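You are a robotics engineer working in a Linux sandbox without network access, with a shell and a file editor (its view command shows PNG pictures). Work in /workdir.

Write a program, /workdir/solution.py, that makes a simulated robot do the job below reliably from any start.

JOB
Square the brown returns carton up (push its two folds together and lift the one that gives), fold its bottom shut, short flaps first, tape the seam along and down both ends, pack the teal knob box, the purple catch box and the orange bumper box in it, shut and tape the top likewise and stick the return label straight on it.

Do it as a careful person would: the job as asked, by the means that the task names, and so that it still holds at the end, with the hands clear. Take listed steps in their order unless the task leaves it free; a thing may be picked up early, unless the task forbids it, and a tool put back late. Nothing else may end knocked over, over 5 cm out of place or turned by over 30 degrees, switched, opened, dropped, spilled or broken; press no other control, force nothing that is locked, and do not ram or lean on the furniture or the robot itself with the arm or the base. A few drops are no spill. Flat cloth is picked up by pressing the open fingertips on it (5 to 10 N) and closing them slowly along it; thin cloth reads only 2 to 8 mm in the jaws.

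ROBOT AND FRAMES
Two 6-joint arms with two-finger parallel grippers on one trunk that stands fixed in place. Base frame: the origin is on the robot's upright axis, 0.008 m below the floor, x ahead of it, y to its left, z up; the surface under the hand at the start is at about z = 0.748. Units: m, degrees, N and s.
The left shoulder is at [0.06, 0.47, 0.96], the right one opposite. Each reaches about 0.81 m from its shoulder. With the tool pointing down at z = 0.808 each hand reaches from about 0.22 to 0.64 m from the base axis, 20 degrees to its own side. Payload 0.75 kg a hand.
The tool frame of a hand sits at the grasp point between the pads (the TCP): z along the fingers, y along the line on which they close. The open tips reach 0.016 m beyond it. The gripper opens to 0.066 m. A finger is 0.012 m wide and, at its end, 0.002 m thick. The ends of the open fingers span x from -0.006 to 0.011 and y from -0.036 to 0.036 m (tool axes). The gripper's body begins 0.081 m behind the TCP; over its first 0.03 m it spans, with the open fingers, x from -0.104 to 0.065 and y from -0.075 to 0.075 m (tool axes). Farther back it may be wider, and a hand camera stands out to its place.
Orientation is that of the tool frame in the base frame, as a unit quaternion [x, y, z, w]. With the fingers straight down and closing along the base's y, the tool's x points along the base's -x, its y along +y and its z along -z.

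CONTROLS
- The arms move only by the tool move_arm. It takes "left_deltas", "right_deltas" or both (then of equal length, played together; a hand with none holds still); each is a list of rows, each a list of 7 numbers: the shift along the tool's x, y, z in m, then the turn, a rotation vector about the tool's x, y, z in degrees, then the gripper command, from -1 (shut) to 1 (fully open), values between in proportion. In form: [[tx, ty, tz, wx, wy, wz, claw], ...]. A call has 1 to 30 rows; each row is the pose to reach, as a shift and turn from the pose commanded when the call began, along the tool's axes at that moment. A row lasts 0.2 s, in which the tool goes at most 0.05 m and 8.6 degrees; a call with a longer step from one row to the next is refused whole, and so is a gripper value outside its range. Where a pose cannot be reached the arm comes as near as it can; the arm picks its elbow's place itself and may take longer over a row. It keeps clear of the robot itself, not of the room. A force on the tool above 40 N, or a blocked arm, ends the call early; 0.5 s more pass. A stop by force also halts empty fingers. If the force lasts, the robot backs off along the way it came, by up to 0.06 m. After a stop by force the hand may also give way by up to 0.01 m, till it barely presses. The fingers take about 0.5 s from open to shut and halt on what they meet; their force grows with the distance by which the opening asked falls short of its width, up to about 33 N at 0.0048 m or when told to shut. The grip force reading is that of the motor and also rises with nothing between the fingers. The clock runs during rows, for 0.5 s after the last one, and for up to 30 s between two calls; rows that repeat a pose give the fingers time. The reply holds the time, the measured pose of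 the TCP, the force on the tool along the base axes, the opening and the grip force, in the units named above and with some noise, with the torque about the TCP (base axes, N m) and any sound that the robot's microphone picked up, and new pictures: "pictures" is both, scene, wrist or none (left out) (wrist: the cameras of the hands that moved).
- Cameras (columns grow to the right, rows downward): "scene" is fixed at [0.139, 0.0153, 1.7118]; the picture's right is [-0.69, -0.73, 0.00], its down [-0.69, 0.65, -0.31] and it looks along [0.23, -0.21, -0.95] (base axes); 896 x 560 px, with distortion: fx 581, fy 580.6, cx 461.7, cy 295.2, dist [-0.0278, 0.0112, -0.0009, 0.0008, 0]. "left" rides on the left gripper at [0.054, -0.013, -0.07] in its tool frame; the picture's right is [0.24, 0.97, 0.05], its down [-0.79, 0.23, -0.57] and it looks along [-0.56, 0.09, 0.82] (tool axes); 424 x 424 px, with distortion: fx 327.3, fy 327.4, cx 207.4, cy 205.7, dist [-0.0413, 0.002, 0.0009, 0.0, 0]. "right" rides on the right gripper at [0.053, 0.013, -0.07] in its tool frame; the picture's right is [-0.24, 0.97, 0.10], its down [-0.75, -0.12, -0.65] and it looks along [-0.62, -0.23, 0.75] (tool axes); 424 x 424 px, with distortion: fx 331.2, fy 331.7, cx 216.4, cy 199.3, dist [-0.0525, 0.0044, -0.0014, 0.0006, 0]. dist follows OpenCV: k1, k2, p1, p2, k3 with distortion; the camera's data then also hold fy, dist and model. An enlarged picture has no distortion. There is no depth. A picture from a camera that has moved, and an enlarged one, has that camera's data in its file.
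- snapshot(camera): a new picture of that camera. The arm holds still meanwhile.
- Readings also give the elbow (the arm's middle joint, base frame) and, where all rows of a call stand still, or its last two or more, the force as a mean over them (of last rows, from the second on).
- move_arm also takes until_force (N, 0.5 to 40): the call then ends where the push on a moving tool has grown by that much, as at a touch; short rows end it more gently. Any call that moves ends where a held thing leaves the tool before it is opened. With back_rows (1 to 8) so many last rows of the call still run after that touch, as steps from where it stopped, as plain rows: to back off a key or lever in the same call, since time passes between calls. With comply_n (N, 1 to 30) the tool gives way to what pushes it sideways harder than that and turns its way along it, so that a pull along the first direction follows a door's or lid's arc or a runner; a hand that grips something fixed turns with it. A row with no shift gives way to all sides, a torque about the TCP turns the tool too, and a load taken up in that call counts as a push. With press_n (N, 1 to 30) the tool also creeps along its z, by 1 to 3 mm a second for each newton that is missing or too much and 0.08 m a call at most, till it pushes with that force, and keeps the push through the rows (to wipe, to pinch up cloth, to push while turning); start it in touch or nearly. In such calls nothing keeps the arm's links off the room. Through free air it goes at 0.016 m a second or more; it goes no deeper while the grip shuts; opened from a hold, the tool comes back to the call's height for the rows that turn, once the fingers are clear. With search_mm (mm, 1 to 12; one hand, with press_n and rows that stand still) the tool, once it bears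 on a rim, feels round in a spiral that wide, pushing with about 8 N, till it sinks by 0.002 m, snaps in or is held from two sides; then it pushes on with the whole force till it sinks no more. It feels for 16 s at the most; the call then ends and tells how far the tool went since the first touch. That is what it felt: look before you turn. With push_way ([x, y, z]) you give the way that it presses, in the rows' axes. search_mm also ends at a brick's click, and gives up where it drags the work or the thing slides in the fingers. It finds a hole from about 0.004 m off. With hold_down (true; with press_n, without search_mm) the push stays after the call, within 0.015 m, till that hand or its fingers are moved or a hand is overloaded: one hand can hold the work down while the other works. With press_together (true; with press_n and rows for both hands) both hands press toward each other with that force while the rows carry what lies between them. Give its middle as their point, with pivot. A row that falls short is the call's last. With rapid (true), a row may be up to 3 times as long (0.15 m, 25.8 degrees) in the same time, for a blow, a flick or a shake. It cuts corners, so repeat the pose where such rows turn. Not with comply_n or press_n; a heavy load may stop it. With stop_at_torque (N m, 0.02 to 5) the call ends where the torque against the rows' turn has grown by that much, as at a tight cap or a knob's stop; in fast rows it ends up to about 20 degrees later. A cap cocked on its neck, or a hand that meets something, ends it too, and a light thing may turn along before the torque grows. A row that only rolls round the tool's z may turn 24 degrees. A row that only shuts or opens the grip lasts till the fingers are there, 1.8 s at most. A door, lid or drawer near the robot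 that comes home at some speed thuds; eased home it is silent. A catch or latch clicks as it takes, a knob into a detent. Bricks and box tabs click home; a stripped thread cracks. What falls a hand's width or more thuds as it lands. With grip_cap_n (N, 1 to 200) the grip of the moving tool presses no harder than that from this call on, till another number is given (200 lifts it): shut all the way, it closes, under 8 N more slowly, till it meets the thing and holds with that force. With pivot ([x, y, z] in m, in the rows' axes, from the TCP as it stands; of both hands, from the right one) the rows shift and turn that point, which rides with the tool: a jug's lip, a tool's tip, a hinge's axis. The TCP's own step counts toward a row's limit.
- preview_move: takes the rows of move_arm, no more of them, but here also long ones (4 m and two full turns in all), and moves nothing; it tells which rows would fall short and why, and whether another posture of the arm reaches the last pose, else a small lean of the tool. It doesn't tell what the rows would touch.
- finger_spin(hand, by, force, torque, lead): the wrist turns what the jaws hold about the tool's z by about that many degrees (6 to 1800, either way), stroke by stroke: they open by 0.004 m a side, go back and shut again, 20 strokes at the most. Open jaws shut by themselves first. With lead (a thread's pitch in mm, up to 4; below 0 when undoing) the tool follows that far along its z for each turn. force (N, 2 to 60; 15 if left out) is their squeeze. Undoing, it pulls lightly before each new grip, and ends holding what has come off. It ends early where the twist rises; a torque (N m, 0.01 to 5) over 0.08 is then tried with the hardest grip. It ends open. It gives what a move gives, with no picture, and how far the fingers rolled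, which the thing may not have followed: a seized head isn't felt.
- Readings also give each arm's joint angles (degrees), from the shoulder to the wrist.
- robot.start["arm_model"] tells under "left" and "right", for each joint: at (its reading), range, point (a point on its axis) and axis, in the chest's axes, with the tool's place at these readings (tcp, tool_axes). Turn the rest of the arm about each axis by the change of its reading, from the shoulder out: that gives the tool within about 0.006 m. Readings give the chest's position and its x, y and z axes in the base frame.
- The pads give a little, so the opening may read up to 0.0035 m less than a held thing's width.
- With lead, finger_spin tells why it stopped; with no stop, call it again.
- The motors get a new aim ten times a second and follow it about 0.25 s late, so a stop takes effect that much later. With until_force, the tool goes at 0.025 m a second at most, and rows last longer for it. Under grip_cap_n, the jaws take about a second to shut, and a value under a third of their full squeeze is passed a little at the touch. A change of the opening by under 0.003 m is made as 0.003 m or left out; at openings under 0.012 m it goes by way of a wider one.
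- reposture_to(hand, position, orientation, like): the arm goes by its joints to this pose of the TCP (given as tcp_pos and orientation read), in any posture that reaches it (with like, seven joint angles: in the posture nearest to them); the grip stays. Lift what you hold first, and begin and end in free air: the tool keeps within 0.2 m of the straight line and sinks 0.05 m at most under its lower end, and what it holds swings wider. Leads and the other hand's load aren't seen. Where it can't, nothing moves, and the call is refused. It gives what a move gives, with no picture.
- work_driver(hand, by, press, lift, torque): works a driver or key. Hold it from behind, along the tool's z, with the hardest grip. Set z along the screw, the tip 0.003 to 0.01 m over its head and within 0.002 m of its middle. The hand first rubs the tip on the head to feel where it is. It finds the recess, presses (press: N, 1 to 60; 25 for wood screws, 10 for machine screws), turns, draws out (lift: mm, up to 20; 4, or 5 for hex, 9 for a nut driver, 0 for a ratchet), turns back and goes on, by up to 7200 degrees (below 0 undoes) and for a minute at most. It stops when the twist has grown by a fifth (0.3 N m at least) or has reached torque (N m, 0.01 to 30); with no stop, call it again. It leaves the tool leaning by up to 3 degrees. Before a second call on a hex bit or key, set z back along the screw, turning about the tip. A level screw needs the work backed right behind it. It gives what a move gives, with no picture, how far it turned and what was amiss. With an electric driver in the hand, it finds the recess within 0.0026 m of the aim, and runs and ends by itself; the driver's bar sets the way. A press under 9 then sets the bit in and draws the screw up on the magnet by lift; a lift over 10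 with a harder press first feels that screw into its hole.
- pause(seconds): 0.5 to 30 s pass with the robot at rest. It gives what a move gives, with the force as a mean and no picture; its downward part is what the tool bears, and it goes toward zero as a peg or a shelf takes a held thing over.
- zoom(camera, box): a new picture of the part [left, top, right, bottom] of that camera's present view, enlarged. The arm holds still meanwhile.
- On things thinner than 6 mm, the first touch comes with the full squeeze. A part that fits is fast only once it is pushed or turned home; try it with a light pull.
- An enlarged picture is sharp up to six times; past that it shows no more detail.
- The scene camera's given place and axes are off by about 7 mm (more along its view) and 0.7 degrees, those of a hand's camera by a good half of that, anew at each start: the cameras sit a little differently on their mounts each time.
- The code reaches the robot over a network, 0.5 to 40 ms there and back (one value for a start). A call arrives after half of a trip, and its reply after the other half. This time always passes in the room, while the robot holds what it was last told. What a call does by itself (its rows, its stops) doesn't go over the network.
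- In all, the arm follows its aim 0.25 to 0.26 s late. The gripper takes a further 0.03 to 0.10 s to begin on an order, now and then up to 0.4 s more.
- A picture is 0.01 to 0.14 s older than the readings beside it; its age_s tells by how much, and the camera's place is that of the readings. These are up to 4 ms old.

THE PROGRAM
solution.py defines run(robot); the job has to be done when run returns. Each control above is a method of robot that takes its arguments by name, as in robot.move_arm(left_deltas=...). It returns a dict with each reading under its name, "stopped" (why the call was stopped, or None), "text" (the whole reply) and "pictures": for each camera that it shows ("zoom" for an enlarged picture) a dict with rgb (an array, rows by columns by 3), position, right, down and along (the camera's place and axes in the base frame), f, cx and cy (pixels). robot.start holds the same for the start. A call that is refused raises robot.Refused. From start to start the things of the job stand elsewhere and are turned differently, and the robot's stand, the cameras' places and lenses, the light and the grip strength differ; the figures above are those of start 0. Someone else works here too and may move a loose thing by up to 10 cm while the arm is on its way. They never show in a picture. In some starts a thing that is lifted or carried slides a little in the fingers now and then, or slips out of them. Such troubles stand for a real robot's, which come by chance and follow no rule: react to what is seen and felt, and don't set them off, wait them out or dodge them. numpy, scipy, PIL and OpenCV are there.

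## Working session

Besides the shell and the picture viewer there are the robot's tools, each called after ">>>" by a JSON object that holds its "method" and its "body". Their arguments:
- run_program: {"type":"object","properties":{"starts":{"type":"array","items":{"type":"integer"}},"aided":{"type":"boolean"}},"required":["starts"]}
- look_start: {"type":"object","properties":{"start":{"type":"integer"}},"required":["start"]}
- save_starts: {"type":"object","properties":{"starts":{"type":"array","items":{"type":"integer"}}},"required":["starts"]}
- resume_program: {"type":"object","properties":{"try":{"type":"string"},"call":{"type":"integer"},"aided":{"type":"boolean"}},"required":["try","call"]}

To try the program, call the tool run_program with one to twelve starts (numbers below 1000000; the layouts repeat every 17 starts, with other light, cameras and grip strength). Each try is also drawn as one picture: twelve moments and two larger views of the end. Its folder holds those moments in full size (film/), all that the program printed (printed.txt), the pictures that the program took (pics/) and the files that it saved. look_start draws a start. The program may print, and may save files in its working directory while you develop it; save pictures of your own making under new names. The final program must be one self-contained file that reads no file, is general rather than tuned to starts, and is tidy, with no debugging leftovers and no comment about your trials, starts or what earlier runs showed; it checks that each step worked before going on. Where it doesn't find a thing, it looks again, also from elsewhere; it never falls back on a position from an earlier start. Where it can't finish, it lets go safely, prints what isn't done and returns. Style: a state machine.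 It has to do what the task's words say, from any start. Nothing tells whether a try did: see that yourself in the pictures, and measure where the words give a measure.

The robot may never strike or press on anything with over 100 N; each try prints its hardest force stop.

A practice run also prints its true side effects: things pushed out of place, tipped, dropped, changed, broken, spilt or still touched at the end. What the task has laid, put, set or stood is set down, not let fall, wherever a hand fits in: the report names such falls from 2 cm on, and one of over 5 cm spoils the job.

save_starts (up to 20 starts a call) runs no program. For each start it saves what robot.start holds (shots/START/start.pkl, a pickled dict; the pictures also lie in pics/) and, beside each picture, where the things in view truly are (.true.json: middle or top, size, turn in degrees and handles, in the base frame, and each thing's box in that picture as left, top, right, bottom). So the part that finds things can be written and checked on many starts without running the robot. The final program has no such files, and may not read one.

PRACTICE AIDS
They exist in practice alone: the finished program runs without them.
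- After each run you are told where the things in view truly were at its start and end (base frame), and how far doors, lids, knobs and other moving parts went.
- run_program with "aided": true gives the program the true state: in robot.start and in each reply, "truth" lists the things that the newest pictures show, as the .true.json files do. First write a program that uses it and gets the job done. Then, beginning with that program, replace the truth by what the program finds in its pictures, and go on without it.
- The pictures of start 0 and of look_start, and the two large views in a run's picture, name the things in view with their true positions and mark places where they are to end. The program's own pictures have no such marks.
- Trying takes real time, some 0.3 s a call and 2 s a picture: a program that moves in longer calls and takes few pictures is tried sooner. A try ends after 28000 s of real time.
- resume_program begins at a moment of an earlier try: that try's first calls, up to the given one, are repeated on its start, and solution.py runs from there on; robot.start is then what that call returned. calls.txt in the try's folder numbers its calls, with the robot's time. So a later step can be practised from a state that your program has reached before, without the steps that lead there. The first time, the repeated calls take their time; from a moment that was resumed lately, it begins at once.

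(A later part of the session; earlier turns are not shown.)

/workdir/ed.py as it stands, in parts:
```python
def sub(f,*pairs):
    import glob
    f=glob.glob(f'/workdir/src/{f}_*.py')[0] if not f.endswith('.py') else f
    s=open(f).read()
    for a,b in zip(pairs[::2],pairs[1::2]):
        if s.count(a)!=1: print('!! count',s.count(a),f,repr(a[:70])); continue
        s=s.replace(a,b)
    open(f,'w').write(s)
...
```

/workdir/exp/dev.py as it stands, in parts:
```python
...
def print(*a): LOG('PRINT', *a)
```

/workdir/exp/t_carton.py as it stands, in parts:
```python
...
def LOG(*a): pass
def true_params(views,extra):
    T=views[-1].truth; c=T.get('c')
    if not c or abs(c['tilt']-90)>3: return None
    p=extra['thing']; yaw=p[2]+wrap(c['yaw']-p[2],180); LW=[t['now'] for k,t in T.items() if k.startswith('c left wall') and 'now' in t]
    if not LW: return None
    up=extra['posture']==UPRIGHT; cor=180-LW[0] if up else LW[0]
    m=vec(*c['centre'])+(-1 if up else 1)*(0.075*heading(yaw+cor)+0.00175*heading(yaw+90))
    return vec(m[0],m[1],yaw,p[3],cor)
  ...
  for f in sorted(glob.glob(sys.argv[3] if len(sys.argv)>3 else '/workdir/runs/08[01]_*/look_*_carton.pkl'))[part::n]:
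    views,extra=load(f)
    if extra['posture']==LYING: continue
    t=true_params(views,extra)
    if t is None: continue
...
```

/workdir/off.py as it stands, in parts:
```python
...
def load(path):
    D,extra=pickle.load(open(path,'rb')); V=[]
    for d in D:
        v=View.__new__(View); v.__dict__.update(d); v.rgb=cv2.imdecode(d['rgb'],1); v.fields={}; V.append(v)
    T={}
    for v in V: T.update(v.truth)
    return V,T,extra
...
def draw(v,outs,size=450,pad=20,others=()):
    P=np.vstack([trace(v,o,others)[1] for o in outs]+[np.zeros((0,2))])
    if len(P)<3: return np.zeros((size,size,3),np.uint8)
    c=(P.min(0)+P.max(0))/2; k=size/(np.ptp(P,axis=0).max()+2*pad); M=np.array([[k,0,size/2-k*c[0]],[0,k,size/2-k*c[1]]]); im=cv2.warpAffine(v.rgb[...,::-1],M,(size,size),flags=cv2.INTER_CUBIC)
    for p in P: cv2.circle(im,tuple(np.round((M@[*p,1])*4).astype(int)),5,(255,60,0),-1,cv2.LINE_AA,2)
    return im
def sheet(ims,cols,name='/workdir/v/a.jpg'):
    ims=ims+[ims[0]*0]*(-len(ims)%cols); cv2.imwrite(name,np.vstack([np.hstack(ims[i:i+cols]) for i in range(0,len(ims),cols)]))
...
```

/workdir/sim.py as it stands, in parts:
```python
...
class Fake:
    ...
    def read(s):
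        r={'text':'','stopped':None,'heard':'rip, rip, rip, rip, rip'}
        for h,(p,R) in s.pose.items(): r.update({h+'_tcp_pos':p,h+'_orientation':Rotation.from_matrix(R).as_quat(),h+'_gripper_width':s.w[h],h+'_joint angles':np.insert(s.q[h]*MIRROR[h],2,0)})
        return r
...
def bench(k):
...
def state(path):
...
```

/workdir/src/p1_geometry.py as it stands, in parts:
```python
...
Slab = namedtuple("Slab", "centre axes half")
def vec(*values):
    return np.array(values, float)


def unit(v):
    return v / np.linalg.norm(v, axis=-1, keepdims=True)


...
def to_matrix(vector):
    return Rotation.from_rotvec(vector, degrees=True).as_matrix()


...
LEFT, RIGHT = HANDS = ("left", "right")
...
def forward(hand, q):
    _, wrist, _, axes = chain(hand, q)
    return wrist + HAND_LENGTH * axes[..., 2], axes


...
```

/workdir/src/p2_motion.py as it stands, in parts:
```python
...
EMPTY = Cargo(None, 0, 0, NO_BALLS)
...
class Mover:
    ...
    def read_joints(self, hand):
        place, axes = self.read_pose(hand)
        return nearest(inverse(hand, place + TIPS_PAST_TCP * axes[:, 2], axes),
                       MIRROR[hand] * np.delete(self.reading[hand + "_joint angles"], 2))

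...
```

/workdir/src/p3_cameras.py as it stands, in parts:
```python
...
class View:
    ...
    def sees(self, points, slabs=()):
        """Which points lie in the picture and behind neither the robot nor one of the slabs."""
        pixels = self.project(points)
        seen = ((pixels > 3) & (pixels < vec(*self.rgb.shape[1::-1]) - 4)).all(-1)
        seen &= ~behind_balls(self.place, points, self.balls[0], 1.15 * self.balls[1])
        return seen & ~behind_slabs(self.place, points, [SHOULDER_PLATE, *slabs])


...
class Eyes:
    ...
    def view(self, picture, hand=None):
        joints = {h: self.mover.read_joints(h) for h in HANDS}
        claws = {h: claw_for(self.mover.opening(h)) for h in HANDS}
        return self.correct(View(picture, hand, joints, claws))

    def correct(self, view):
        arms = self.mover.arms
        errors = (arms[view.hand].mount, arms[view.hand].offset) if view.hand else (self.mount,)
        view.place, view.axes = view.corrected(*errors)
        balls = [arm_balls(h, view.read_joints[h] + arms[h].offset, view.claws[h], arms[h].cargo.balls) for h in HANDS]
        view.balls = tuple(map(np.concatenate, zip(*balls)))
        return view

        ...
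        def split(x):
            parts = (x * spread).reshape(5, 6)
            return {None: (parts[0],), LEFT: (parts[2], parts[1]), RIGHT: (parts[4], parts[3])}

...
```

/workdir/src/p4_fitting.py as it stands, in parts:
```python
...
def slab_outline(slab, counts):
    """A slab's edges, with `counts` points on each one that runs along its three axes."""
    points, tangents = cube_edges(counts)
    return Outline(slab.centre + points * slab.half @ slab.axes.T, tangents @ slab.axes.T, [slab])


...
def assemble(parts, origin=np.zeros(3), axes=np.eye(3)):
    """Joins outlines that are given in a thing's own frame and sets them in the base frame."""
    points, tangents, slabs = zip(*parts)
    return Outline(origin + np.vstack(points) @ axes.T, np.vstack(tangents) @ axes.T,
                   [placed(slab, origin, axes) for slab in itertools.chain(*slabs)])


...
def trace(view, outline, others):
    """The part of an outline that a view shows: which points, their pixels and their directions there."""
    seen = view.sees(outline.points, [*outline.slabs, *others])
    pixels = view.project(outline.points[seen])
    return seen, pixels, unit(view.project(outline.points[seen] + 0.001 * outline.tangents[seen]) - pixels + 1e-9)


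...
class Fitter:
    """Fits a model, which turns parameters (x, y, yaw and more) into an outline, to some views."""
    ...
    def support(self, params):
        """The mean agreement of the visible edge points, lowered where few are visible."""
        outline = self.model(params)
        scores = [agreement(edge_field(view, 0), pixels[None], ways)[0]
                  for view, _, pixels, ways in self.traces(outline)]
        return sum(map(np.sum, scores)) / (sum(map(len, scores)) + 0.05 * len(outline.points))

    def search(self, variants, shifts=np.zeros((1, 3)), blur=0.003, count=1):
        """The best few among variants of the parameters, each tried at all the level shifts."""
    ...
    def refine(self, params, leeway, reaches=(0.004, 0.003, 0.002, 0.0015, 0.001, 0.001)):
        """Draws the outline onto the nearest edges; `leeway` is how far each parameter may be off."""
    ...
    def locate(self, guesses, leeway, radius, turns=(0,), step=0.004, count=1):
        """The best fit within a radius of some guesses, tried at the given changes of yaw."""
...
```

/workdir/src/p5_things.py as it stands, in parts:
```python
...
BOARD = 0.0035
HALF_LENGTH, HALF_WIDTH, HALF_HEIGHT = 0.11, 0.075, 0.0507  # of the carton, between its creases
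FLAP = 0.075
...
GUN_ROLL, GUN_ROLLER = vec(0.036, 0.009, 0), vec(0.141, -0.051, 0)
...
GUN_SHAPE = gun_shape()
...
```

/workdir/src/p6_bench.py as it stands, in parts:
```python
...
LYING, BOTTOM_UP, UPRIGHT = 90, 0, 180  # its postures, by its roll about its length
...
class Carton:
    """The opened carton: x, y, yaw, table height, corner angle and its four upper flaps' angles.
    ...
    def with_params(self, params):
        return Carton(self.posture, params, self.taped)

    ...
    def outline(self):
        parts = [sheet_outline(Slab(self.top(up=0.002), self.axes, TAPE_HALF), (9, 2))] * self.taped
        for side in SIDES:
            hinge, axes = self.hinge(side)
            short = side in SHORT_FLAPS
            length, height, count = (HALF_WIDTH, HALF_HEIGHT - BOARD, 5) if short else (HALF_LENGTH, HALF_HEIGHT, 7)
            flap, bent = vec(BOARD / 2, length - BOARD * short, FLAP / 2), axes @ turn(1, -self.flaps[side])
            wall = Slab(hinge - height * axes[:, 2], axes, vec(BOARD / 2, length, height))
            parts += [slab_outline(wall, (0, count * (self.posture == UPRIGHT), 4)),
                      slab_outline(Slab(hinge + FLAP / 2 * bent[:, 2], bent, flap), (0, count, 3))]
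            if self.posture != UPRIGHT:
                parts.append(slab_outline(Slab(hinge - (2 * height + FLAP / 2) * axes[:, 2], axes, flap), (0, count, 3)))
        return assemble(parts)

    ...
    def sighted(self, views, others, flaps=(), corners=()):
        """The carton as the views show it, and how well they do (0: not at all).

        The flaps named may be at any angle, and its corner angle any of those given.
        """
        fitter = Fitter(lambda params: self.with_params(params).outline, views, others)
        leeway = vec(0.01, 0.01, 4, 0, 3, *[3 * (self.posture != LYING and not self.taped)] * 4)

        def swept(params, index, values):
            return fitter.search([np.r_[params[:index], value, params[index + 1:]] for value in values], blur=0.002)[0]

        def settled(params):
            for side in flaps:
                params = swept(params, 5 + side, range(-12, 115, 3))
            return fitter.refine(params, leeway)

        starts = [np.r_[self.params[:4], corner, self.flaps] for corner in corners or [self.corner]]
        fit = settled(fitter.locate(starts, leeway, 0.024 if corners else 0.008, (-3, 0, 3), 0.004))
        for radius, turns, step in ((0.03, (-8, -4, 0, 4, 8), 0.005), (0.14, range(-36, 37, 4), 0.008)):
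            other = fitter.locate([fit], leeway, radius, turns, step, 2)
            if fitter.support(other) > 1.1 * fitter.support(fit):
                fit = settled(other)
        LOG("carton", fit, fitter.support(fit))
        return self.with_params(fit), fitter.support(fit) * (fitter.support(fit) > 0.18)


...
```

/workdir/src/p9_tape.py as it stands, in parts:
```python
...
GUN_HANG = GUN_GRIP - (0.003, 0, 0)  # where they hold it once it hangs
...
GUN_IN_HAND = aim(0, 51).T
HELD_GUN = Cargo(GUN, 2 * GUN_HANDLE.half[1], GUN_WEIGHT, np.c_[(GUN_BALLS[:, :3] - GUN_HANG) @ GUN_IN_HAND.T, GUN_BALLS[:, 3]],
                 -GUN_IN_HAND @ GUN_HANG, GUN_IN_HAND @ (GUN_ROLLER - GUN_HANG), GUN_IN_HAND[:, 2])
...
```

```bash
cd /workdir && sed -i 's/views,extra=load(f)/views,T,extra=load(f)/; s/def true_params(views,extra)/def true_params(T,extra)/; s/T=views\[-1\].truth; c=/c=/; s/t=true_params(views,extra)/t=true_params(T,extra)/' exp/t_carton.py && time ./TC
```

```text
s 41 lost 0 med [-1.6 -0.5  0.2 -0.5] p90 [4.7 4.1 1.1 2.1] max [10.4  5.6  2.4  7.3]
sl 25 lost 0 med [-1.9  0.  -0.1 -0.6] p90 [5.3 3.2 0.9 2.4] max [17.3  4.6  1.2  8.6]
slr 107 lost 1 med [-0.1  0.2 -0.1 -0. ] p90 [3.6 4.  0.8 0.7] max [5.8 5.4 1.4 1. ]
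sr 110 lost 5 med [-0.3 -0.2 -0.1 -0.1] p90 [4.5 3.6 1.1 1.1] max [ 6.3 18.4  3.4  5.2]
cpu 0.9
080_start10_110 slr [ 4.1  1.2 -0.6 -0.1] prior [-1.4  1.8 -0.3  3.6] 0.36
080_start10_114 sr [ 5.4  0.3 -0.6  0.8] prior [ 4.1  1.2 -0.6 -0.1] 0.31
080_start10_125 sr [4.  0.5 1.2 0.3] prior [ 3.5 -0.3 -0.6 -0.5] 0.29
080_start10_145 sr [5.4 1.2 0.1 1.2] prior [ 5.8  0.9 -0.5  0.1] 0.29
080_start10_214 slr [ 4.3  1.1  0.1 -0. ] prior [ 4.  18.2 -0.8  1.3] 0.35
080_start10_225 sl [-0.   1.  -0.4  3.8] prior [ 4.3  1.1  0.1 -0. ] 0.3
080_start10_247 sl [ 5.4 -0.2 -0.8  0.2] prior [ 4.4  0.4 -1.4  0. ] 0.21
080_start10_249 s [ 6.   0.  -2.4  1.6] prior [ 5.4 -0.2 -0.8  0.2] 0.29
080_start10_269 sl [ 4.  -0.1  0.1  0. ] prior [ 3.   0.5 -0.6  0.3] 0.21
080_start10_271 s [ 4.7  1.4 -2.2  2.9] prior [3.4 0.7 0.1 0. ] 0.36
080_start14_182 sr [-1.5 -4.2 -1.1 -0.1] prior [-1.1 -4.9 -1.3  0.6] 0.32
080_start14_192 slr [-2.1 -4.1 -0.7  0.5] prior [ 6.  -8.2 -2.1 -2.5] 0.36
080_start14_219 slr [-1.1 -4.  -0.6  0.5] prior [-1.1 -7.7 -0.4 -0.6] 0.35
080_start14_231 sl [-4.5 -3.3 -0.3  0.2] prior [-1.1 -4.  -0.6  0.5] 0.3
080_start14_299 slr [-3.2 -4.6 -0.7 -0.5] prior [-0.3 -4.  -0.3 -0.3] 0.39
080_start14_320 slr [-0.5 -5.4 -0.7  0.3] prior [ 0.2 -7.   0.  -0.1] 0.35
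080_start14_324 sr [-1.1 -4.8 -0.3 -0.1] prior [-0.5 -5.4 -0.7  0.3] 0.4
080_start14_334 slr [-2.  -4.  -1.1  0.3] prior [-3.  -4.6  0.  -0.1] 0.34
080_start14_405 s [-2.2 -4.1 -1.4  0.1] prior [-2.3 -3.3 -1.1 -0.2] 0.33
080_start14_523 sl [-4.4 -2.9 -1.2 -0.6] prior [-2.6 -3.8 -0.9 -0.3] 0.35
080_start14_525 s [-3.9 -4.2 -0.8  0.3] prior [-3.8 -3.7 -1.2 -0.6] 0.48
080_start14_574 sr [-3.6 -4.6 -1.2  1.7] prior [-2.5 -4.3  0.2  0.3] 0.28
080_start7_112 sr [-4.8 -1.4  0.1  0.7] prior [-3.7 -0.8 -0.1  0. ] 0.37
080_start7_137 sr [-4.9 -0.7 -0.   0.6] prior [-8.9 -5.5  0.9 -4.7] 0.33
080_start7_146 sr [-5.7 -0.2  0.4  0.5] prior [-12.4  -2.6   1.    0.4] 0.3
080_start7_157 sr [-4.8  0.8  1.3 -1.8] prior [-6.3 -1.   1.4  0.5] 0.29
080_start7_167 slr [-4.2 -0.9 -0.3  0.4] prior [14.2  0.4 -0.7 -1.8] 0.34
080_start7_182 sr [-4.5 -0.6  0.2 -0.6] prior [-3.1 -0.8 -0.2  1.4] 0.35
080_start7_192 slr [-4.7 -0.8 -0.3  0.2] prior [ 4.6 -4.4 -1.8 -4.2] 0.36
080_start7_196 sr [-5.4 -0.5  0.1  0.5] prior [-4.7 -0.8 -0.3  0.2] 0.34
080_start7_232 sl [-5.3 -0.4 -0.3  1.1] prior [-2.2 -0.3 -0.6  0.1] 0.34
080_start7_234 s [-4.3 -0.6  0.1 -0.5] prior [-5.5 -2.7  0.7  0.6] 0.27
080_start7_279 slr [-4.2 -1.9  0.6  0.9] prior [-48.2 -63.1  11.1  -0.5] 0.32
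080_start7_283 slr [-4.9 -1.8  0.  -0.2] prior [-48.2 -63.1  11.1  -0.5] 0.38
080_start7_287 slr [-5.8 -2.1  0.6 -0.2] prior [-4.9 -1.8  0.  -0.2] 0.33
080_start7_312 sr [-4.  -3.1  0.1  1.3] prior [-3.8 -2.2 -0.3  0.5] 0.32
080_start7_343 s [-4.2 -1.9 -0.1 -0.1] prior [-3.3 -1.9 -0.5 -0.6] 0.36
080_start7_376 s [-4.7 -2.3 -0.5 -0. ] prior [-4.2 -1.9 -0.1 -0.1] 0.34
080_start7_401 s [-4.2 -1.6  0.1 -0.2] prior [-3.3 -2.4 -0.5 -0. ] 0.37
080_start7_419 sr [-4.8 -2.4 -0.1  0.7] prior [-2.7 -2.3 -0.   0. ] 0.36
080_start7_428 sr [-6.3 -1.1  0.  -0.4] prior [-4.  -1.7 -0.1  0.7] 0.35
080_start7_439 sr [-4.3 -0.5 -0.4 -0.5] prior [-6.3 -1.1  0.  -0.4] 0.31
080_start7_489 sl [-5.3 -1.4  0.4  0.4] prior [-2.3 -1.3  0.3 -1. ] 0.38
080_start7_491 s [-5.  -1.   0.1 -1. ] prior [-5.3 -1.4  0.4  0.4] 0.39
081_start10_141 sr [ 4.8  0.9 -0.2  1.3] prior [ 2.7  0.5  0.1 -0.1] 0.28
081_start15_133 slr [ 2.8 -4.1 -0.8  0.2] prior [ 5.3 -1.6 -1.   0.5] 0.29
081_start15_148 sr [-3.9 -6.1 -0.8 -5.2] prior [-2.4 -4.8 -0.7  0.1] 0.23
081_start15_157 sr [ 2.4 -5.1 -0.9 -0.3] prior [-5.4 -9.  -0.8 -3.4] 0.31
081_start15_168 sr [  5.5 -11.2   3.4  -0.3] prior [ 4.1 -5.6  1.1 -0.3] 0.32
081_start15_178 slr [ 1.7 -4.9 -0.9  0.1] prior [  9.4 -15.9   2.4  -4.7] 0.31
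081_start15_182 sr [ 1.4 -4.2 -0.8 -0.1] prior [ 1.7 -4.9 -0.9  0.1] 0.24
081_start15_193 sr [ 0.2 -4.6 -0.7  0.9] prior [ 0.9  5.8 -0.8  0.5] 0.3
081_start15_205 slr [ 2.3 -4.9 -0.5 -0.1] prior [-0.5 -5.2 -0.7  0.8] 0.31
081_start15_217 sl [ 0.9 -4.6 -0.4  1.2] prior [ 2.3 -4.9 -0.5 -0.1] 0.28
081_start15_219 s [ 1.7 -4.5  0.  -2.4] prior [ 1.2 -3.2 -0.4  1.1] 0.32
081_start15_257 s [ 1.4 -5.6 -1.1 -1.6] prior [-14.1 -16.1  -8.   -2.4] 0.26
081_start15_280 slr [ 1.7 -4.8 -0.8  0.3] prior [ 1.6 -3.8 -0.1 -1.7] 0.31
081_start15_285 slr [ 1.4 -4.8 -0.8  0.3] prior [ 1.7 -4.8 -0.8  0.3] 0.31
081_start15_290 slr [ 1.4 -4.8 -0.8  0.4] prior [ 1.4 -4.8 -0.8  0.3] 0.32
081_start15_312 sl [ 0.9 -4.6 -0.2 -1.3] prior [ 2.  -4.9 -0.6  0.2] 0.22
081_start15_314 s [ 2.8 -4.6 -0.4  0.1] prior [ 0.9 -4.6 -0.2 -1.3] 0.26
081_start15_354 slr [ 1.  -4.7 -1.1 -0.6] prior [ 2.8 -4.1 -1.4  0.1] 0.36
081_start15_358 slr [ 0.4 -4.9 -1.2 -0. ] prior [ 1.  -4.7 -1.1 -0.6] 0.33
081_start3_150 sr [ 1.3 18.4 -1.9 -0.2] prior [-22.2  91.4   9.2  -1.2] 0.19
081_start5_278 sl [-17.3   2.3   0.8  -8.6] prior [ 0.4  2.4  0.7 -0.2] 0.24
081_start5_280 s [-10.4   1.8   0.9  -7.3] prior [-17.7   1.6   0.8  -8.9] 0.26
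real	2m7.014s
user	4m8.297s
sys	0m1.573s
```

```bash
cd /workdir && cat > TC <<'E'
#!/bin/bash
cd /workdir; export OMP_NUM_THREADS=1 OPENBLAS_NUM_THREADS=1
python3 exp/t_carton.py 0 2 "$@" & python3 exp/t_carton.py 1 2 "$@"; wait
python3 - <<'P'
import pickle,numpy as np
np.set_printoptions(precision=1,suppress=True)
D={**pickle.load(open('/tmp/tc0.pkl','rb')),**pickle.load(open('/tmp/tc1.pkl','rb'))}
run=lambda f:f.split('/')[3]
M={r:np.median([d['e'] for f,d in D.items() if run(f)==r and d['s']],0)*(1,1,1,0) for r in set(map(run,D))}
for f,d in D.items(): d['e']=d['e']-M[run(f)]; d['e0']=d['e0']-M[run(f)]
for n in sorted({d['n'] for d in D.values()}):
    E=np.array([d['e'] for d in D.values() if d['n']==n and d['s']]); print(n,len(E),'lost',sum(not d['s'] for d in D.values() if d['n']==n),'p90',np.quantile(abs(E),0.9,0),'max',abs(E).max(0))
print('cpu',np.mean([d['t'] for d in D.values()]).round(1))
for f,d in sorted(D.items()):
    if not d['s'] or (abs(d['e'])>(4.5,4.5,2,3.5)).any(): print(f[14:-11].replace('/look',''),d['n'],d['e'],'prior',d['e0'],round(d['s'],2))
P
E
cat > _e.py <<'E'
from ed import *
sub('p6','''        fit = settled(fitter.locate(starts, leeway, 0.024 if corners else 0.008, (-3, 0, 3), 0.004))
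        for radius, turns, step in ((0.03, (-8, -4, 0, 4, 8), 0.005), (0.14, range(-36, 37, 4), 0.008)):
''','''        fit = settled(max(fitter.locate(starts, leeway, 0.024 if corners else 0.012, (-3, 0, 3), 0.004),
                          fitter.refine(self.params, leeway), key=fitter.support))
        for radius, turns, step in ((0.03, (-8, -4, 0, 4, 8), 0.005), (0.14, range(-36, 37, 4), 0.008)):
''','''for corner in corners or [self.corner]]''','''for corner in corners or (86, 90, 94)]''')
E
python3 _e.py && echo > _e.py && time ./TC
```

```text
s 41 lost 0 p90 [2.1 1.1 0.6 2. ] max [9.8 1.8 2.1 5.8]
sl 25 lost 0 p90 [3.7 1.  0.5 3.3] max [15.5  1.1  0.8  8.6]
slr 107 lost 1 p90 [1.5 0.8 0.6 0.7] max [2.8 2.  0.9 1. ]
sr 110 lost 5 p90 [1.9 1.3 0.6 1.1] max [12.   6.4  4.2  7.1]
cpu 0.9
080_start10_225 sl [-3.9  0.   0.2  3.8] prior [ 0.7  0.2  0.4 -0. ] 0.3
080_start10_249 s [ 2.4 -0.8 -2.1  1.5] prior [ 1.8 -1.1 -0.5  0.2] 0.29
080_start13_264 slr [ 80.2 -35.6 -79.3   7.9] prior [  71.5 -102.1  -54.5    0.4] 0.0
080_start8_552 sr [-139.3   19.   -85.5    2.9] prior [-141.5    7.   -88.4   -0.7] 0.0
080_start8_555 sr [-28.5  89.7 -91.5   0.2] prior [-141.5    7.   -88.4   -0.7] 0.0
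080_start8_558 sr [-27.5  89.8 -91.4   0.1] prior [-141.5    7.   -88.4   -0.7] 0.0
080_start8_561 sr [-28.7  88.5 -92.6   1.6] prior [-141.5    7.   -88.4   -0.7] 0.0
081_start10_202 sr [-12.   -0.9   0.2   7.1] prior [  0.3 111.7   1.    1.2] 0.25
081_start15_148 sr [-5.6 -1.3  0.  -5.2] prior [-4.1 -0.   0.1  0.1] 0.23
081_start15_168 sr [ 3.8 -6.4  4.2 -0.3] prior [ 2.4 -0.9  1.8 -0.3] 0.32
081_start15_312 sl [ 7.   0.3  0.4 -4.4] prior [ 0.3 -0.2  0.1  0.2] 0.25
081_start15_314 s [ 9.8  0.3  0.1 -5.8] prior [-0.8  0.1  0.6 -1.3] 0.26
081_start5_202 sr [ 1.8  3.5  3.5 -3.4] prior [-4.7  1.2  0.   0.3] 0.0
081_start5_278 sl [-15.5  -0.3   0.1  -8.6] prior [ 2.2 -0.1  0.  -0.2] 0.24
real	2m16.165s
user	4m25.517s
sys	0m1.621s
```

```bash
cd /workdir && cat > /tmp/a.py <<'E'
__name__='x'
exec(open('/workdir/exp/t_carton.py').read())
ims=[]
for f in ('081_start5/look_278','081_start15/look_312'):
    views,T,extra=load(f'runs/{f}_carton.pkl'); O=[Slab(*o) for o in extra['others']]
    c0=Carton(extra['posture'],extra['thing'],extra['taped']); c,s=c0.sighted(views,O)
    F=Fitter(lambda p:c0.with_params(p).outline,views,O); r=F.refine(c0.params,vec(.01,.01,4,0,3,3,3,3,3))
    print(c0.params,F.support(c0.params)); print(r,F.support(r)); print(c.params,s)
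    ims+=[draw(views[0],[c0.outline],430,others=O),draw(views[0],[c.outline],430,others=O),draw(views[1],[c0.outline],430,others=O)]
sheet(ims,3)
E
python3 /tmp/a.py
```

```text
[  0.371  -0.22  -40.328   0.738  88.963  97.377  47.527  90.92   48.897] 0.1202944831756686
[  0.368  -0.218 -40.099   0.738  89.392  94.827  49.18   90.595  45.373] 0.19749180625577137
[  0.358  -0.209 -40.246   0.738  80.597  95.169  48.091  90.498  44.696] 0.23963462405538036
[  0.345  -0.202 -28.642   0.73   91.701  92.641  91.79   94.149  87.55 ] 0.24277320232761818
[  0.345  -0.201 -28.266   0.73   91.207  92.636  92.158  94.048  89.372] 0.2701917317685726
[  0.351  -0.204 -28.372   0.73   87.075  92.641  91.79   94.149  87.55 ] 0.25487739567147816
```

View /workdir/v/a.jpg

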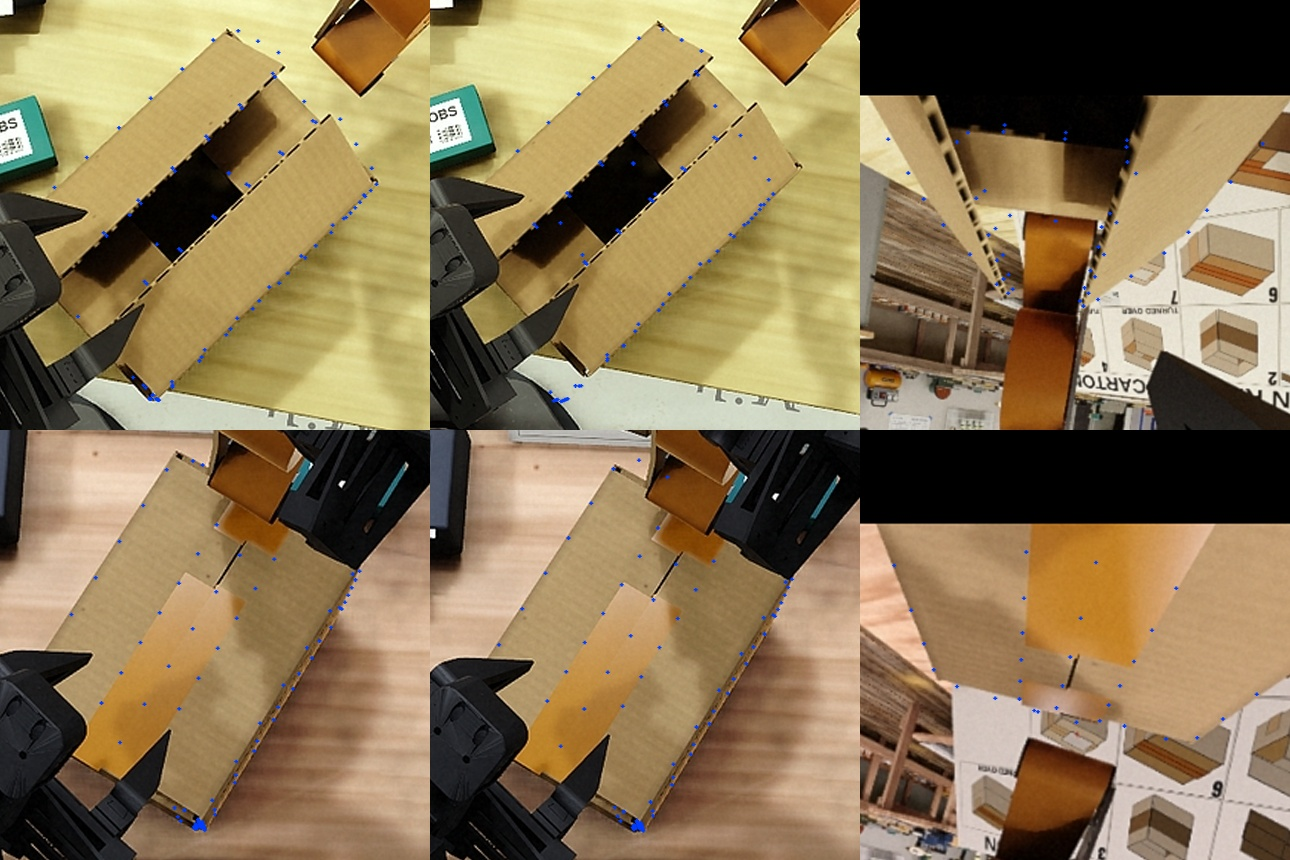

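```bash
cd /workdir && cat > _e.py <<'E'
from ed import *
sub('p6','''for corner in corners or (86, 90, 94)]''','''for corner in corners or [self.corner]]''',
'''slab_outline(Slab(hinge + FLAP / 2 * bent[:, 2], bent, flap), (0, count, 3))]''','''slab_outline(Slab(hinge + FLAP / 2 * bent[:, 2], bent, flap), (0, count, 4))]''')
sub('p4','''    seen = view.sees(outline.points, [*outline.slabs, *others])
''','''    end_on = abs((unit(outline.points - view.place) * outline.tangents).sum(1)) > 0.93
    seen = view.sees(outline.points, [*outline.slabs, *others]) & ~end_on
''')
E
python3 _e.py && echo > _e.py && time ./TC
```

```text
s 41 lost 0 p90 [2.6 1.4 1.1 2.4] max [16.5  4.9  2.3 10.6]
sl 25 lost 0 p90 [3.5 1.2 0.8 2.2] max [4.9 1.6 0.8 3.8]
slr 107 lost 1 p90 [1.8 0.9 0.6 0.9] max [3.1 2.  1.1 2. ]
sr 111 lost 4 p90 [1.8 1.5 0.9 1.4] max [29.5 32.6 92.3  2.3]
cpu 0.9
080_start0_301 s [-16.3   4.9   1.6  -1.5] prior [ 1.1  0.  -0.1 -0.2] 0.28
080_start0_313 s [-16.5   1.9   0.    0.1] prior [-0.4 -3.9  0.5 -0.4] 0.26
080_start10_225 sl [-4.   0.   0.3  3.8] prior [ 0.8  0.4  0.3 -0. ] 0.32
080_start10_249 s [ 2.6 -0.6 -2.3  1.6] prior [ 1.9 -0.9 -0.6  0.2] 0.3
080_start13_264 slr [ 52.7 -88.8 -93.3   2.7] prior [  71.3 -102.   -54.4    0.4] 0.0
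080_start8_187 sl [ 4.9 -0.1  0.  -0.6] prior [ 1.3 -0.3  0.  -0.5] 0.31
080_start8_552 sr [-261.1  -16.1  -52.4   -1.9] prior [-141.4    6.2  -87.9   -0.7] 0.0
080_start8_555 sr [-29.5  32.6 -92.3   2.2] prior [-141.4    6.2  -87.9   -0.7] 0.19
080_start8_558 sr [-29.4  32.6 -92.3   2.3] prior [-141.4    6.2  -87.9   -0.7] 0.2
080_start8_561 sr [-139.9   17.6  -84.9    3. ] prior [-141.4    6.2  -87.9   -0.7] 0.0
081_start3_105 sr [-8.2  0.5 -0.5 -5.3] prior [ -2.8 -11.2   3.5  -8. ] 0.0
081_start3_150 sr [-0.7 54.9  5.3 -5.5] prior [-24.   91.    9.8  -1.2] 0.0
081_start5_280 s [-13.6  -1.3   0.  -10.6] prior [-15.6  -1.    0.2  -8.9] 0.27
real	2m12.711s
user	4m19.265s
sys	0m1.577s
```

```bash
cd /workdir && cat > _e.py <<'E'
from ed import *
sub('p6','''        fit = settled(max(fitter.locate(starts, leeway, 0.024 if corners else 0.012, (-3, 0, 3), 0.004),
                          fitter.refine(self.params, leeway), key=fitter.support))
        for radius, turns, step in ((0.03, (-8, -4, 0, 4, 8), 0.005), (0.14, range(-36, 37, 4), 0.008)):
            other = fitter.locate([fit], leeway, radius, turns, step, 2)
            if fitter.support(other) > 1.1 * fitter.support(fit):
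                fit = settled(other)
''','''        fit = settled(fitter.locate(starts, leeway, 0.024, (-3, 0, 3)) if corners else fitter.refine(self.params, leeway))
        for radius, turns, step in ((0.01, (-3, 0, 3), 0.003), (0.03, (-8, -4, 0, 4, 8), 0.005), (0.14, range(-36, 37, 4), 0.008)):
            other = fitter.locate([fit], leeway, radius, turns, step, 2)
            if fitter.support(other) > fitter.support(fit) + 0.025:
                fit = settled(other)
''','''(HALF_WIDTH, HALF_HEIGHT - BOARD, 5) if short else (HALF_LENGTH, HALF_HEIGHT, 7)''','''(HALF_WIDTH, HALF_HEIGHT - BOARD, 9) if short else (HALF_LENGTH, HALF_HEIGHT, 11)''',
'''bent, flap), (0, count, 4))]''','''bent, flap), (0, count, 7))]''','''(self.posture == UPRIGHT), 4))''','''(self.posture == UPRIGHT), 6))''','''axes, flap), (0, count, 3)))''','''axes, flap), (0, count, 4)))''')
sub('p4','''> 0.93
''','''> 0.95
''')
E
python3 _e.py && echo > _e.py && time ./TC
```

```text
s 41 lost 0 p90 [2.  1.3 0.9 2.2] max [17.   3.9  2.   2.7]
sl 25 lost 0 p90 [2.4 0.9 0.6 2.3] max [4.1 1.5 0.8 3.3]
slr 107 lost 1 p90 [1.6 0.9 0.6 1. ] max [2.5 2.1 1.1 1.7]
sr 110 lost 5 p90 [1.6 1.4 0.7 1.3] max [3.1 9.5 1.3 3.1]
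cpu 1.2
080_start0_301 s [-17.    3.9   0.4  -0.1] prior [ 0.6 -0.3 -0.2 -0.2] 0.18
080_start10_249 s [ 2.5 -0.4 -2.   1.3] prior [ 1.8 -0.8 -0.7  0.2] 0.29
080_start13_264 slr [  90.4 -140.4  -87.4   -4. ] prior [  71.4 -102.1  -54.5    0.4] 0.0
080_start8_552 sr [-71.7 125.2 -52.8  -3.4] prior [-141.3    6.3  -87.7   -0.7] 0.0
080_start8_555 sr [-143.     1.3  -79.8   -8.4] prior [-141.3    6.3  -87.7   -0.7] 0.0
080_start8_558 sr [-262.3  -30.3  -56.2   -8.1] prior [-141.3    6.3  -87.7   -0.7] 0.0
080_start8_561 sr [-37.   32.5 -77.5  -7.9] prior [-141.3    6.3  -87.7   -0.7] 0.0
081_start15_168 sr [ 0.5  0.7 -0.5  0.1] prior [ 2.6 -1.1  1.8 -0.3] 0.0
081_start3_150 sr [ 0.4 -9.5 -0.9  3.1] prior [-24.3  90.8   9.6  -1.2] 0.21
real	2m55.112s
user	5m45.425s
sys	0m1.665s
```

```bash
cd /workdir && cat src/p8_boxes.py && python3 - <<'E'
exec(open('/workdir/off.py').read())
V,T,e=load('runs/081_start15/look_312_carton.pkl'); print({k:v for k,v in T.items() if 'gun' in k})
E
```

```text
# ---------------------------------------------------------------- moving and packing the boxes

# A hold on a box: the hand's azimuth from the box's length, its pitch and its lean to the side.
TABLE_HOLDS = [(end, pitch, sway) for sway in (0, 9, -9) for pitch in (90, 70, 55) for end in (0, 180)]
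PACKING_HOLDS = [(0, 65, 0), (180, 65, 0)]
SLOT_OFFSET = 0.031


def box_waypoint(box, hold, params=None):
    """The open hand astride a box, a little beyond its middle if it leans."""
    body, = box.model(box.params if params is None else params).slabs
    end, pitch, sway = hold
    local = (body.half[0] - 0.032) * (pitch < 70) * heading(end) + (body.half[2] - 0.015) * Z
    return Waypoint(body.centre + body.axes @ local, body.axes @ aim(end, pitch) @ turn(0, sway), OPEN)


def box_path(box, hold, height, params=None, claw=OPEN):
    astride = box_waypoint(box, hold, params)._replace(claw=claw)
    return [moved(astride, height * Z), moved(astride, 0.03 * Z), astride]


def hold_ease(mover, hand, box, hold, params=None):
    astride = box_waypoint(box, hold, params)
    return min(mover.ease(hand, [astride], (box.name, TABLE, FLAT, "unknown")) + 0.3,
               mover.ease(hand, [moved(astride, 0.02 * Z), moved(astride, 0.08 * Z)], (box.name,)))


def pick_box(bench, hand, box, choose_hold):
    """Grips a box and lifts it just clear of the others."""
    mover = bench.mover
    bench.approach(box.name, lambda: {hand: box_path(box, choose_hold(), 0.06)})
    hold = choose_hold()
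    require(hold_ease(mover, hand, box, hold) > -0.1, f"the {box.name} has come to lie out of the {hand} hand's reach")
    astride, (body,) = box_waypoint(box, hold), box.slabs
    mover.go(0.05, 2, **{hand: [moved(astride, 0.03 * Z), astride]})
    mover.grip(hand, SHUT, 6, grip_cap_n=14)
    centres = body.centre + np.outer((-0.6, 0, 0.6), body.half[0] * body.axes[:, 0])
    local = (centres - astride.place) @ astride.axes
    box.hold = hold
    bench.lift(hand, Cargo(box.name, 2 * body.half[1], 1, np.c_[local, [0.03] * 3], local[1]), 0.048)


def set_box_down(bench, hand, box, params, clear):
    """Lowers the held box from a height to where `params` have it, and rises again."""
    mover = bench.mover
    width = 2 * box.slabs[0].half[1]
    down = box_waypoint(box, box.hold, params)._replace(claw=SHUT)
    mover.check_hold(hand)
    mover.go(0.06, 2, **{hand: [moved(down, clear * Z), down]})
    TRACE(mover, bench, True, down.place)
    mover.grip(hand, claw_for(width + 0.01), 3, grip_cap_n=200)
    mover.arms[hand].cargo, box.params = EMPTY, params
    bench.note(box.name)
    mover.shift(0.08, **{hand: clear * Z})


def shift_box(bench, box, suits):
    """Moves a box to the nearest free spot that `suits` rates as good."""
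    mover = bench.mover
    neighbours = bench.others(box.name)
    pick_ease = {(hand, hold): hold_ease(mover, hand, box, hold) for hold in TABLE_HOLDS for hand in HANDS}
    ways = [way for way, ease in pick_ease.items() if ease > min(max(pick_ease.values()) - 0.3, 0.4)]

    def best_way(params):
        return easiest(ways, lambda way: hold_ease(mover, way[0], box, way[1], params))

    def room(params):
        points = box.model(params).points
        inside = min(cv2.pointPolygonTest(bench.own_area, (float(x), float(y)), True) for x, y, _ in points[-4:])
        return min(1 + inside / 0.03, (points[:, 0].min() - bench.edge) / 0.01,
                   min(distance_to(slab, np.vstack([points, points + 0.042 * Z])).min() for slab in neighbours) / 0.012)

    spots = level_grid((-0.21, -0.3), (0.22, 0.22), 0, 0.015).reshape(-1, 3)
    moves = sorted(((*spot[:2], by, 0, 0) for spot in spots for by in range(-90, 91, 30)),
                   key=lambda move: math.hypot(move[0], move[1], move[2] / 2000))
    goal, ease = easiest((box.params + move for move in moves), room, suits, lambda params: best_way(params)[1])
    LOG("shift", box.name, goal - box.params, ease, best_way(goal))
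    require(ease > 0, f"there is no free spot for the {box.name}")
    hand = best_way(goal)[0][0]
    pick_box(bench, hand, box, lambda: easiest(TABLE_HOLDS, lambda hold: hold_ease(mover, hand, box, hold),
                                               lambda hold: hold_ease(mover, hand, box, hold, goal))[0])
    mover.travel(**{hand: box_path(box, box.hold, 0.048, goal, SHUT)})
    set_box_down(bench, hand, box, goal, 0.048)


def clear_boxes(bench, slabs):
    """Moves every box that reaches into the slabs out of them."""
    for name in BOXES:
        box = bench.things[name]

        def suits(params):
            return 0.3 + min(distance_to(slab, box.model(params).points).min() for slab in slabs) / 0.02

        if name in bench.mover.obstacles and suits(box.params) < 0.3:
            shift_box(bench, box, suits)


def put_box_back(bench, hand):
    box = bench.things[bench.mover.arms[hand].cargo.name]
    bench.mover.travel(**{hand: box_path(box, box.hold, 0.048, claw=SHUT)})
    set_box_down(bench, hand, box, box.params, 0.048)


def slot_for(bench, box, hold):
    """Where a box goes: the first two across the carton's floor, the third on top of them."""
    carton = bench.things[CARTON]
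    along = {TEAL: -SLOT_OFFSET, PURPLE: SLOT_OFFSET, ORANGE: 0}[box.name]
    floor = bench.table + 2 * BOARD + 0.003 + (box.name == ORANGE) * 2 * bench.things[TEAL].slabs[0].half[2]
    middle = carton.top(along, HALF_WIDTH - 0.009 - box.slabs[0].half[0])
    return vec(*middle[:2], carton.yaw + 90 - hold[0], floor, box.params[4])


def pack_box(bench, box):
    mover = bench.mover

    def best_hold(params=None):
        return easiest(PACKING_HOLDS, lambda hold: hold_ease(mover, RIGHT, box, hold, params))

    if best_hold()[1] < 0.5:
        shift_box(bench, box, lambda params: best_hold(params)[1])
    pick_box(bench, RIGHT, box, lambda: best_hold()[0])
    hold = box.hold
    clear = bench.things[CARTON].top(up=FLAP + 0.025)[2] - slot_for(bench, box, hold)[3]
    bench.approach(CARTON, lambda: {RIGHT: box_path(box, hold, clear, slot_for(bench, box, hold), SHUT)})
    set_box_down(bench, RIGHT, box, slot_for(bench, box, hold), clear)


{'red tape gun': {'name': 'red tape gun', 'centre': [0.461, -0.251, 1.096], 'size': [0.307, 0.125, 0.058], 'yaw': -8.0, 'tilt': 93, 'foot_top_z': [0.933, 1.258], 'handles': [[0.431, -0.241, 1.185]]}}
```

```bash
cd /workdir && cat > exp/t_gun.py <<'E'
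__name__='x'
exec(open('/workdir/exp/t_carton.py').read())
D={**pickle.load(open('/tmp/tc0.pkl','rb')),**pickle.load(open('/tmp/tc1.pkl','rb'))}
exec(open('/workdir/sim.py').read().split('def state(path):')[1].split('def tape_seen')[0].join(['def state(path):','']))
ims=[]
for f,d in sorted(D.items()):
    if d['n']!='sl': continue
    views,T,extra=load(f); g=T.get('red tape gun')
    if not g or g['tilt']<60: continue
    job=state(sorted(glob.glob(os.path.dirname(f)+'/state_*'))[2]); m=job.mover; m.arms[RIGHT].cargo=m.arms[LEFT].cargo=EMPTY
    for v in views: job.bench.eyes.correct(v)
    place,axes=forward(RIGHT,views[0].read_joints[RIGHT]+m.arms[RIGHT].offset)
    c=Carton(extra['posture'],extra['thing'],extra['taped'])
    def pose(p):
        R=axes@GUN_IN_HAND@to_matrix(p[2:]); return place-R@(GUN_HANG+(p[0],0,p[1])),R
    F=Fitter(lambda p:assemble([GUN_SHAPE],*pose(p)),views,c.slabs); t0=time.time()
    p=F.search([vec(s,0,0,a,b) for s in (-0.012,-0.006,0,0.006,0.012) for a in range(-10,11,2) for b in (-3,0,3)],blur=0.002)[0]
    p=F.refine(p,vec(.005,.004,1.5,2,2)); o,R=pose(p); rol=o+R@GUN_ROLLER
    u=unit(vec(*g['centre'])-g['handles'][0]); v=unit(np.cross(u,c.across)); tr=g['centre']+0.1295*u-0.0755*v
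    off=np.median([x['e'] for k,x in D.items() if os.path.dirname(k)==os.path.dirname(f) and x['s']],0)[:3]*(1,1,0)
    print(f[14:-11],((tr-place-axes@HELD_GUN.nose)@c.axes*1000+off).round(),'->',((tr-rol)@c.axes*1000+off).round(),(p*(1000,1000,1,1,1)).round(1),round(F.support(p),2),round(time.time()-t0,1))
    if '081_start15' in f: ims+=[draw(v,[F.model(p)],320,others=c.slabs) for v in views]
sheet(ims,4)
E
python3 exp/t_gun.py
```

```text
080_start0/look_182 [-1.  4.  2.] -> [-9.  1. 10.] [-7.   1.7  1.3  0.1  2.3] 0.5 0.5
080_start0/look_221 [-3.  3. -2.] -> [-1.  1. -3.] [ 2.   2.2  0.4  0.1 -0.3] 0.41 0.5
080_start10/look_225 [ 0. -0.  5.] -> [-1.  3.  1.] [ 4.8 -2.2  0.3 -0.4  0.4] 0.43 0.5
080_start10/look_247 [3. 2. 3.] -> [-0.  1.  2.] [ 1.6 -1.4  0.2  0.7  1. ] 0.49 0.5
080_start10/look_269 [5. 4. 2.] -> [ 0. -1.  2.] [ 0.6 -1.5  0.4  1.7  1.5] 0.5 0.5
080_start13/look_220 [ 1. -0.  2.] -> [-6.  2. 11.] [-7.7  0.4  1.  -0.9  2.1] 0.53 0.5
080_start14/look_231 [-1.  7.  5.] -> [-4.  1.  7.] [-1.4  2.3 -0.6  1.3  0.9] 0.46 0.5
080_start14/look_271 [ 0.  3. -4.] -> [-4.  5.  1.] [-7.2  4.1  0.1 -1.6 -0.2] 0.38 0.6
080_start14/look_523 [-1.  1.  1.] -> [  2.   0. -11.] [11.6 -0.1  0.1  0.2 -0.9] 0.45 0.5
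080_start7/look_232 [1. 4. 0.] -> [-10.   2.   9.] [-7.1  1.6  1.5 -0.   3.3] 0.45 0.5
080_start7/look_489 [ 1. -0.  3.] -> [ 1.  0. -9.] [11.5 -0.6  0.6 -0.1  0.2] 0.36 0.5
080_start8/look_187 [-1.  0.  4.] -> [-5. -1. -6.] [10.8 -0.4 -2.3  1.   1.1] 0.53 0.5
080_start8/look_502 [-1.  3.  3.] -> [-7. -2. -6.] [11.   0.6 -2.5  1.7  1.9] 0.49 0.5
081_start13/look_232 [-1.  6.  3.] -> [-6.  1. 10.] [-6.3  1.7  0.5  0.9  1.5] 0.39 0.5
081_start13/look_325 [-1. -1.  3.] -> [-5.  1. 11.] [-7.3 -1.  -0.4 -0.   1.2] 0.4 0.5
081_start13/look_380 [-1.  3.  2.] -> [-4.  1. 10.] [-7.3  0.6 -0.2  0.4  1.1] 0.38 0.5
081_start13/look_444 [-1. -1.  3.] -> [  3.  -1. -10.] [12.3 -1.2  0.5  0.5 -1.4] 0.43 0.5
081_start13/look_508 [-1.  2.  2.] -> [-6.  1. 10.] [-7.1 -0.1 -0.4  0.4  1.4] 0.41 0.6
081_start15/look_217 [-1. -3. 10.] -> [-5.  0. -3.] [13.3  1.1 -0.9 -1.4  1.2] 0.4 0.5
081_start15/look_312 [-1. 14.  4.] -> [ 0.  1. -6.] [10.5  2.6  0.7  3.2  0.1] 0.41 0.5
081_start5/look_278 [ 0. -0.  5.] -> [-3. -2. -6.] [12.  -0.6 -3.8  1.5  0.8] 0.44 0.5
081_start5/look_364 [-4.  2. -0.] -> [ 1.  4. 11.] [-4.2 -4.5  0.7  0.5 -3.4] 0.45 0.5
081_start5/look_422 [-4.  1. -2.] -> [-0.  4.  9.] [-5.2 -4.8  0.5  0.4 -3.2] 0.47 0.5
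081_start5/look_480 [-4.  2. -1.] -> [-0.  4. 10.] [-4.8 -4.7  0.6  0.5 -3.3] 0.46 0.5
081_start5/look_538 [-4.  3. -1.] -> [ 1.  4. 10.] [-4.7 -3.8  0.6  0.7 -3.5] 0.46 0.5
```

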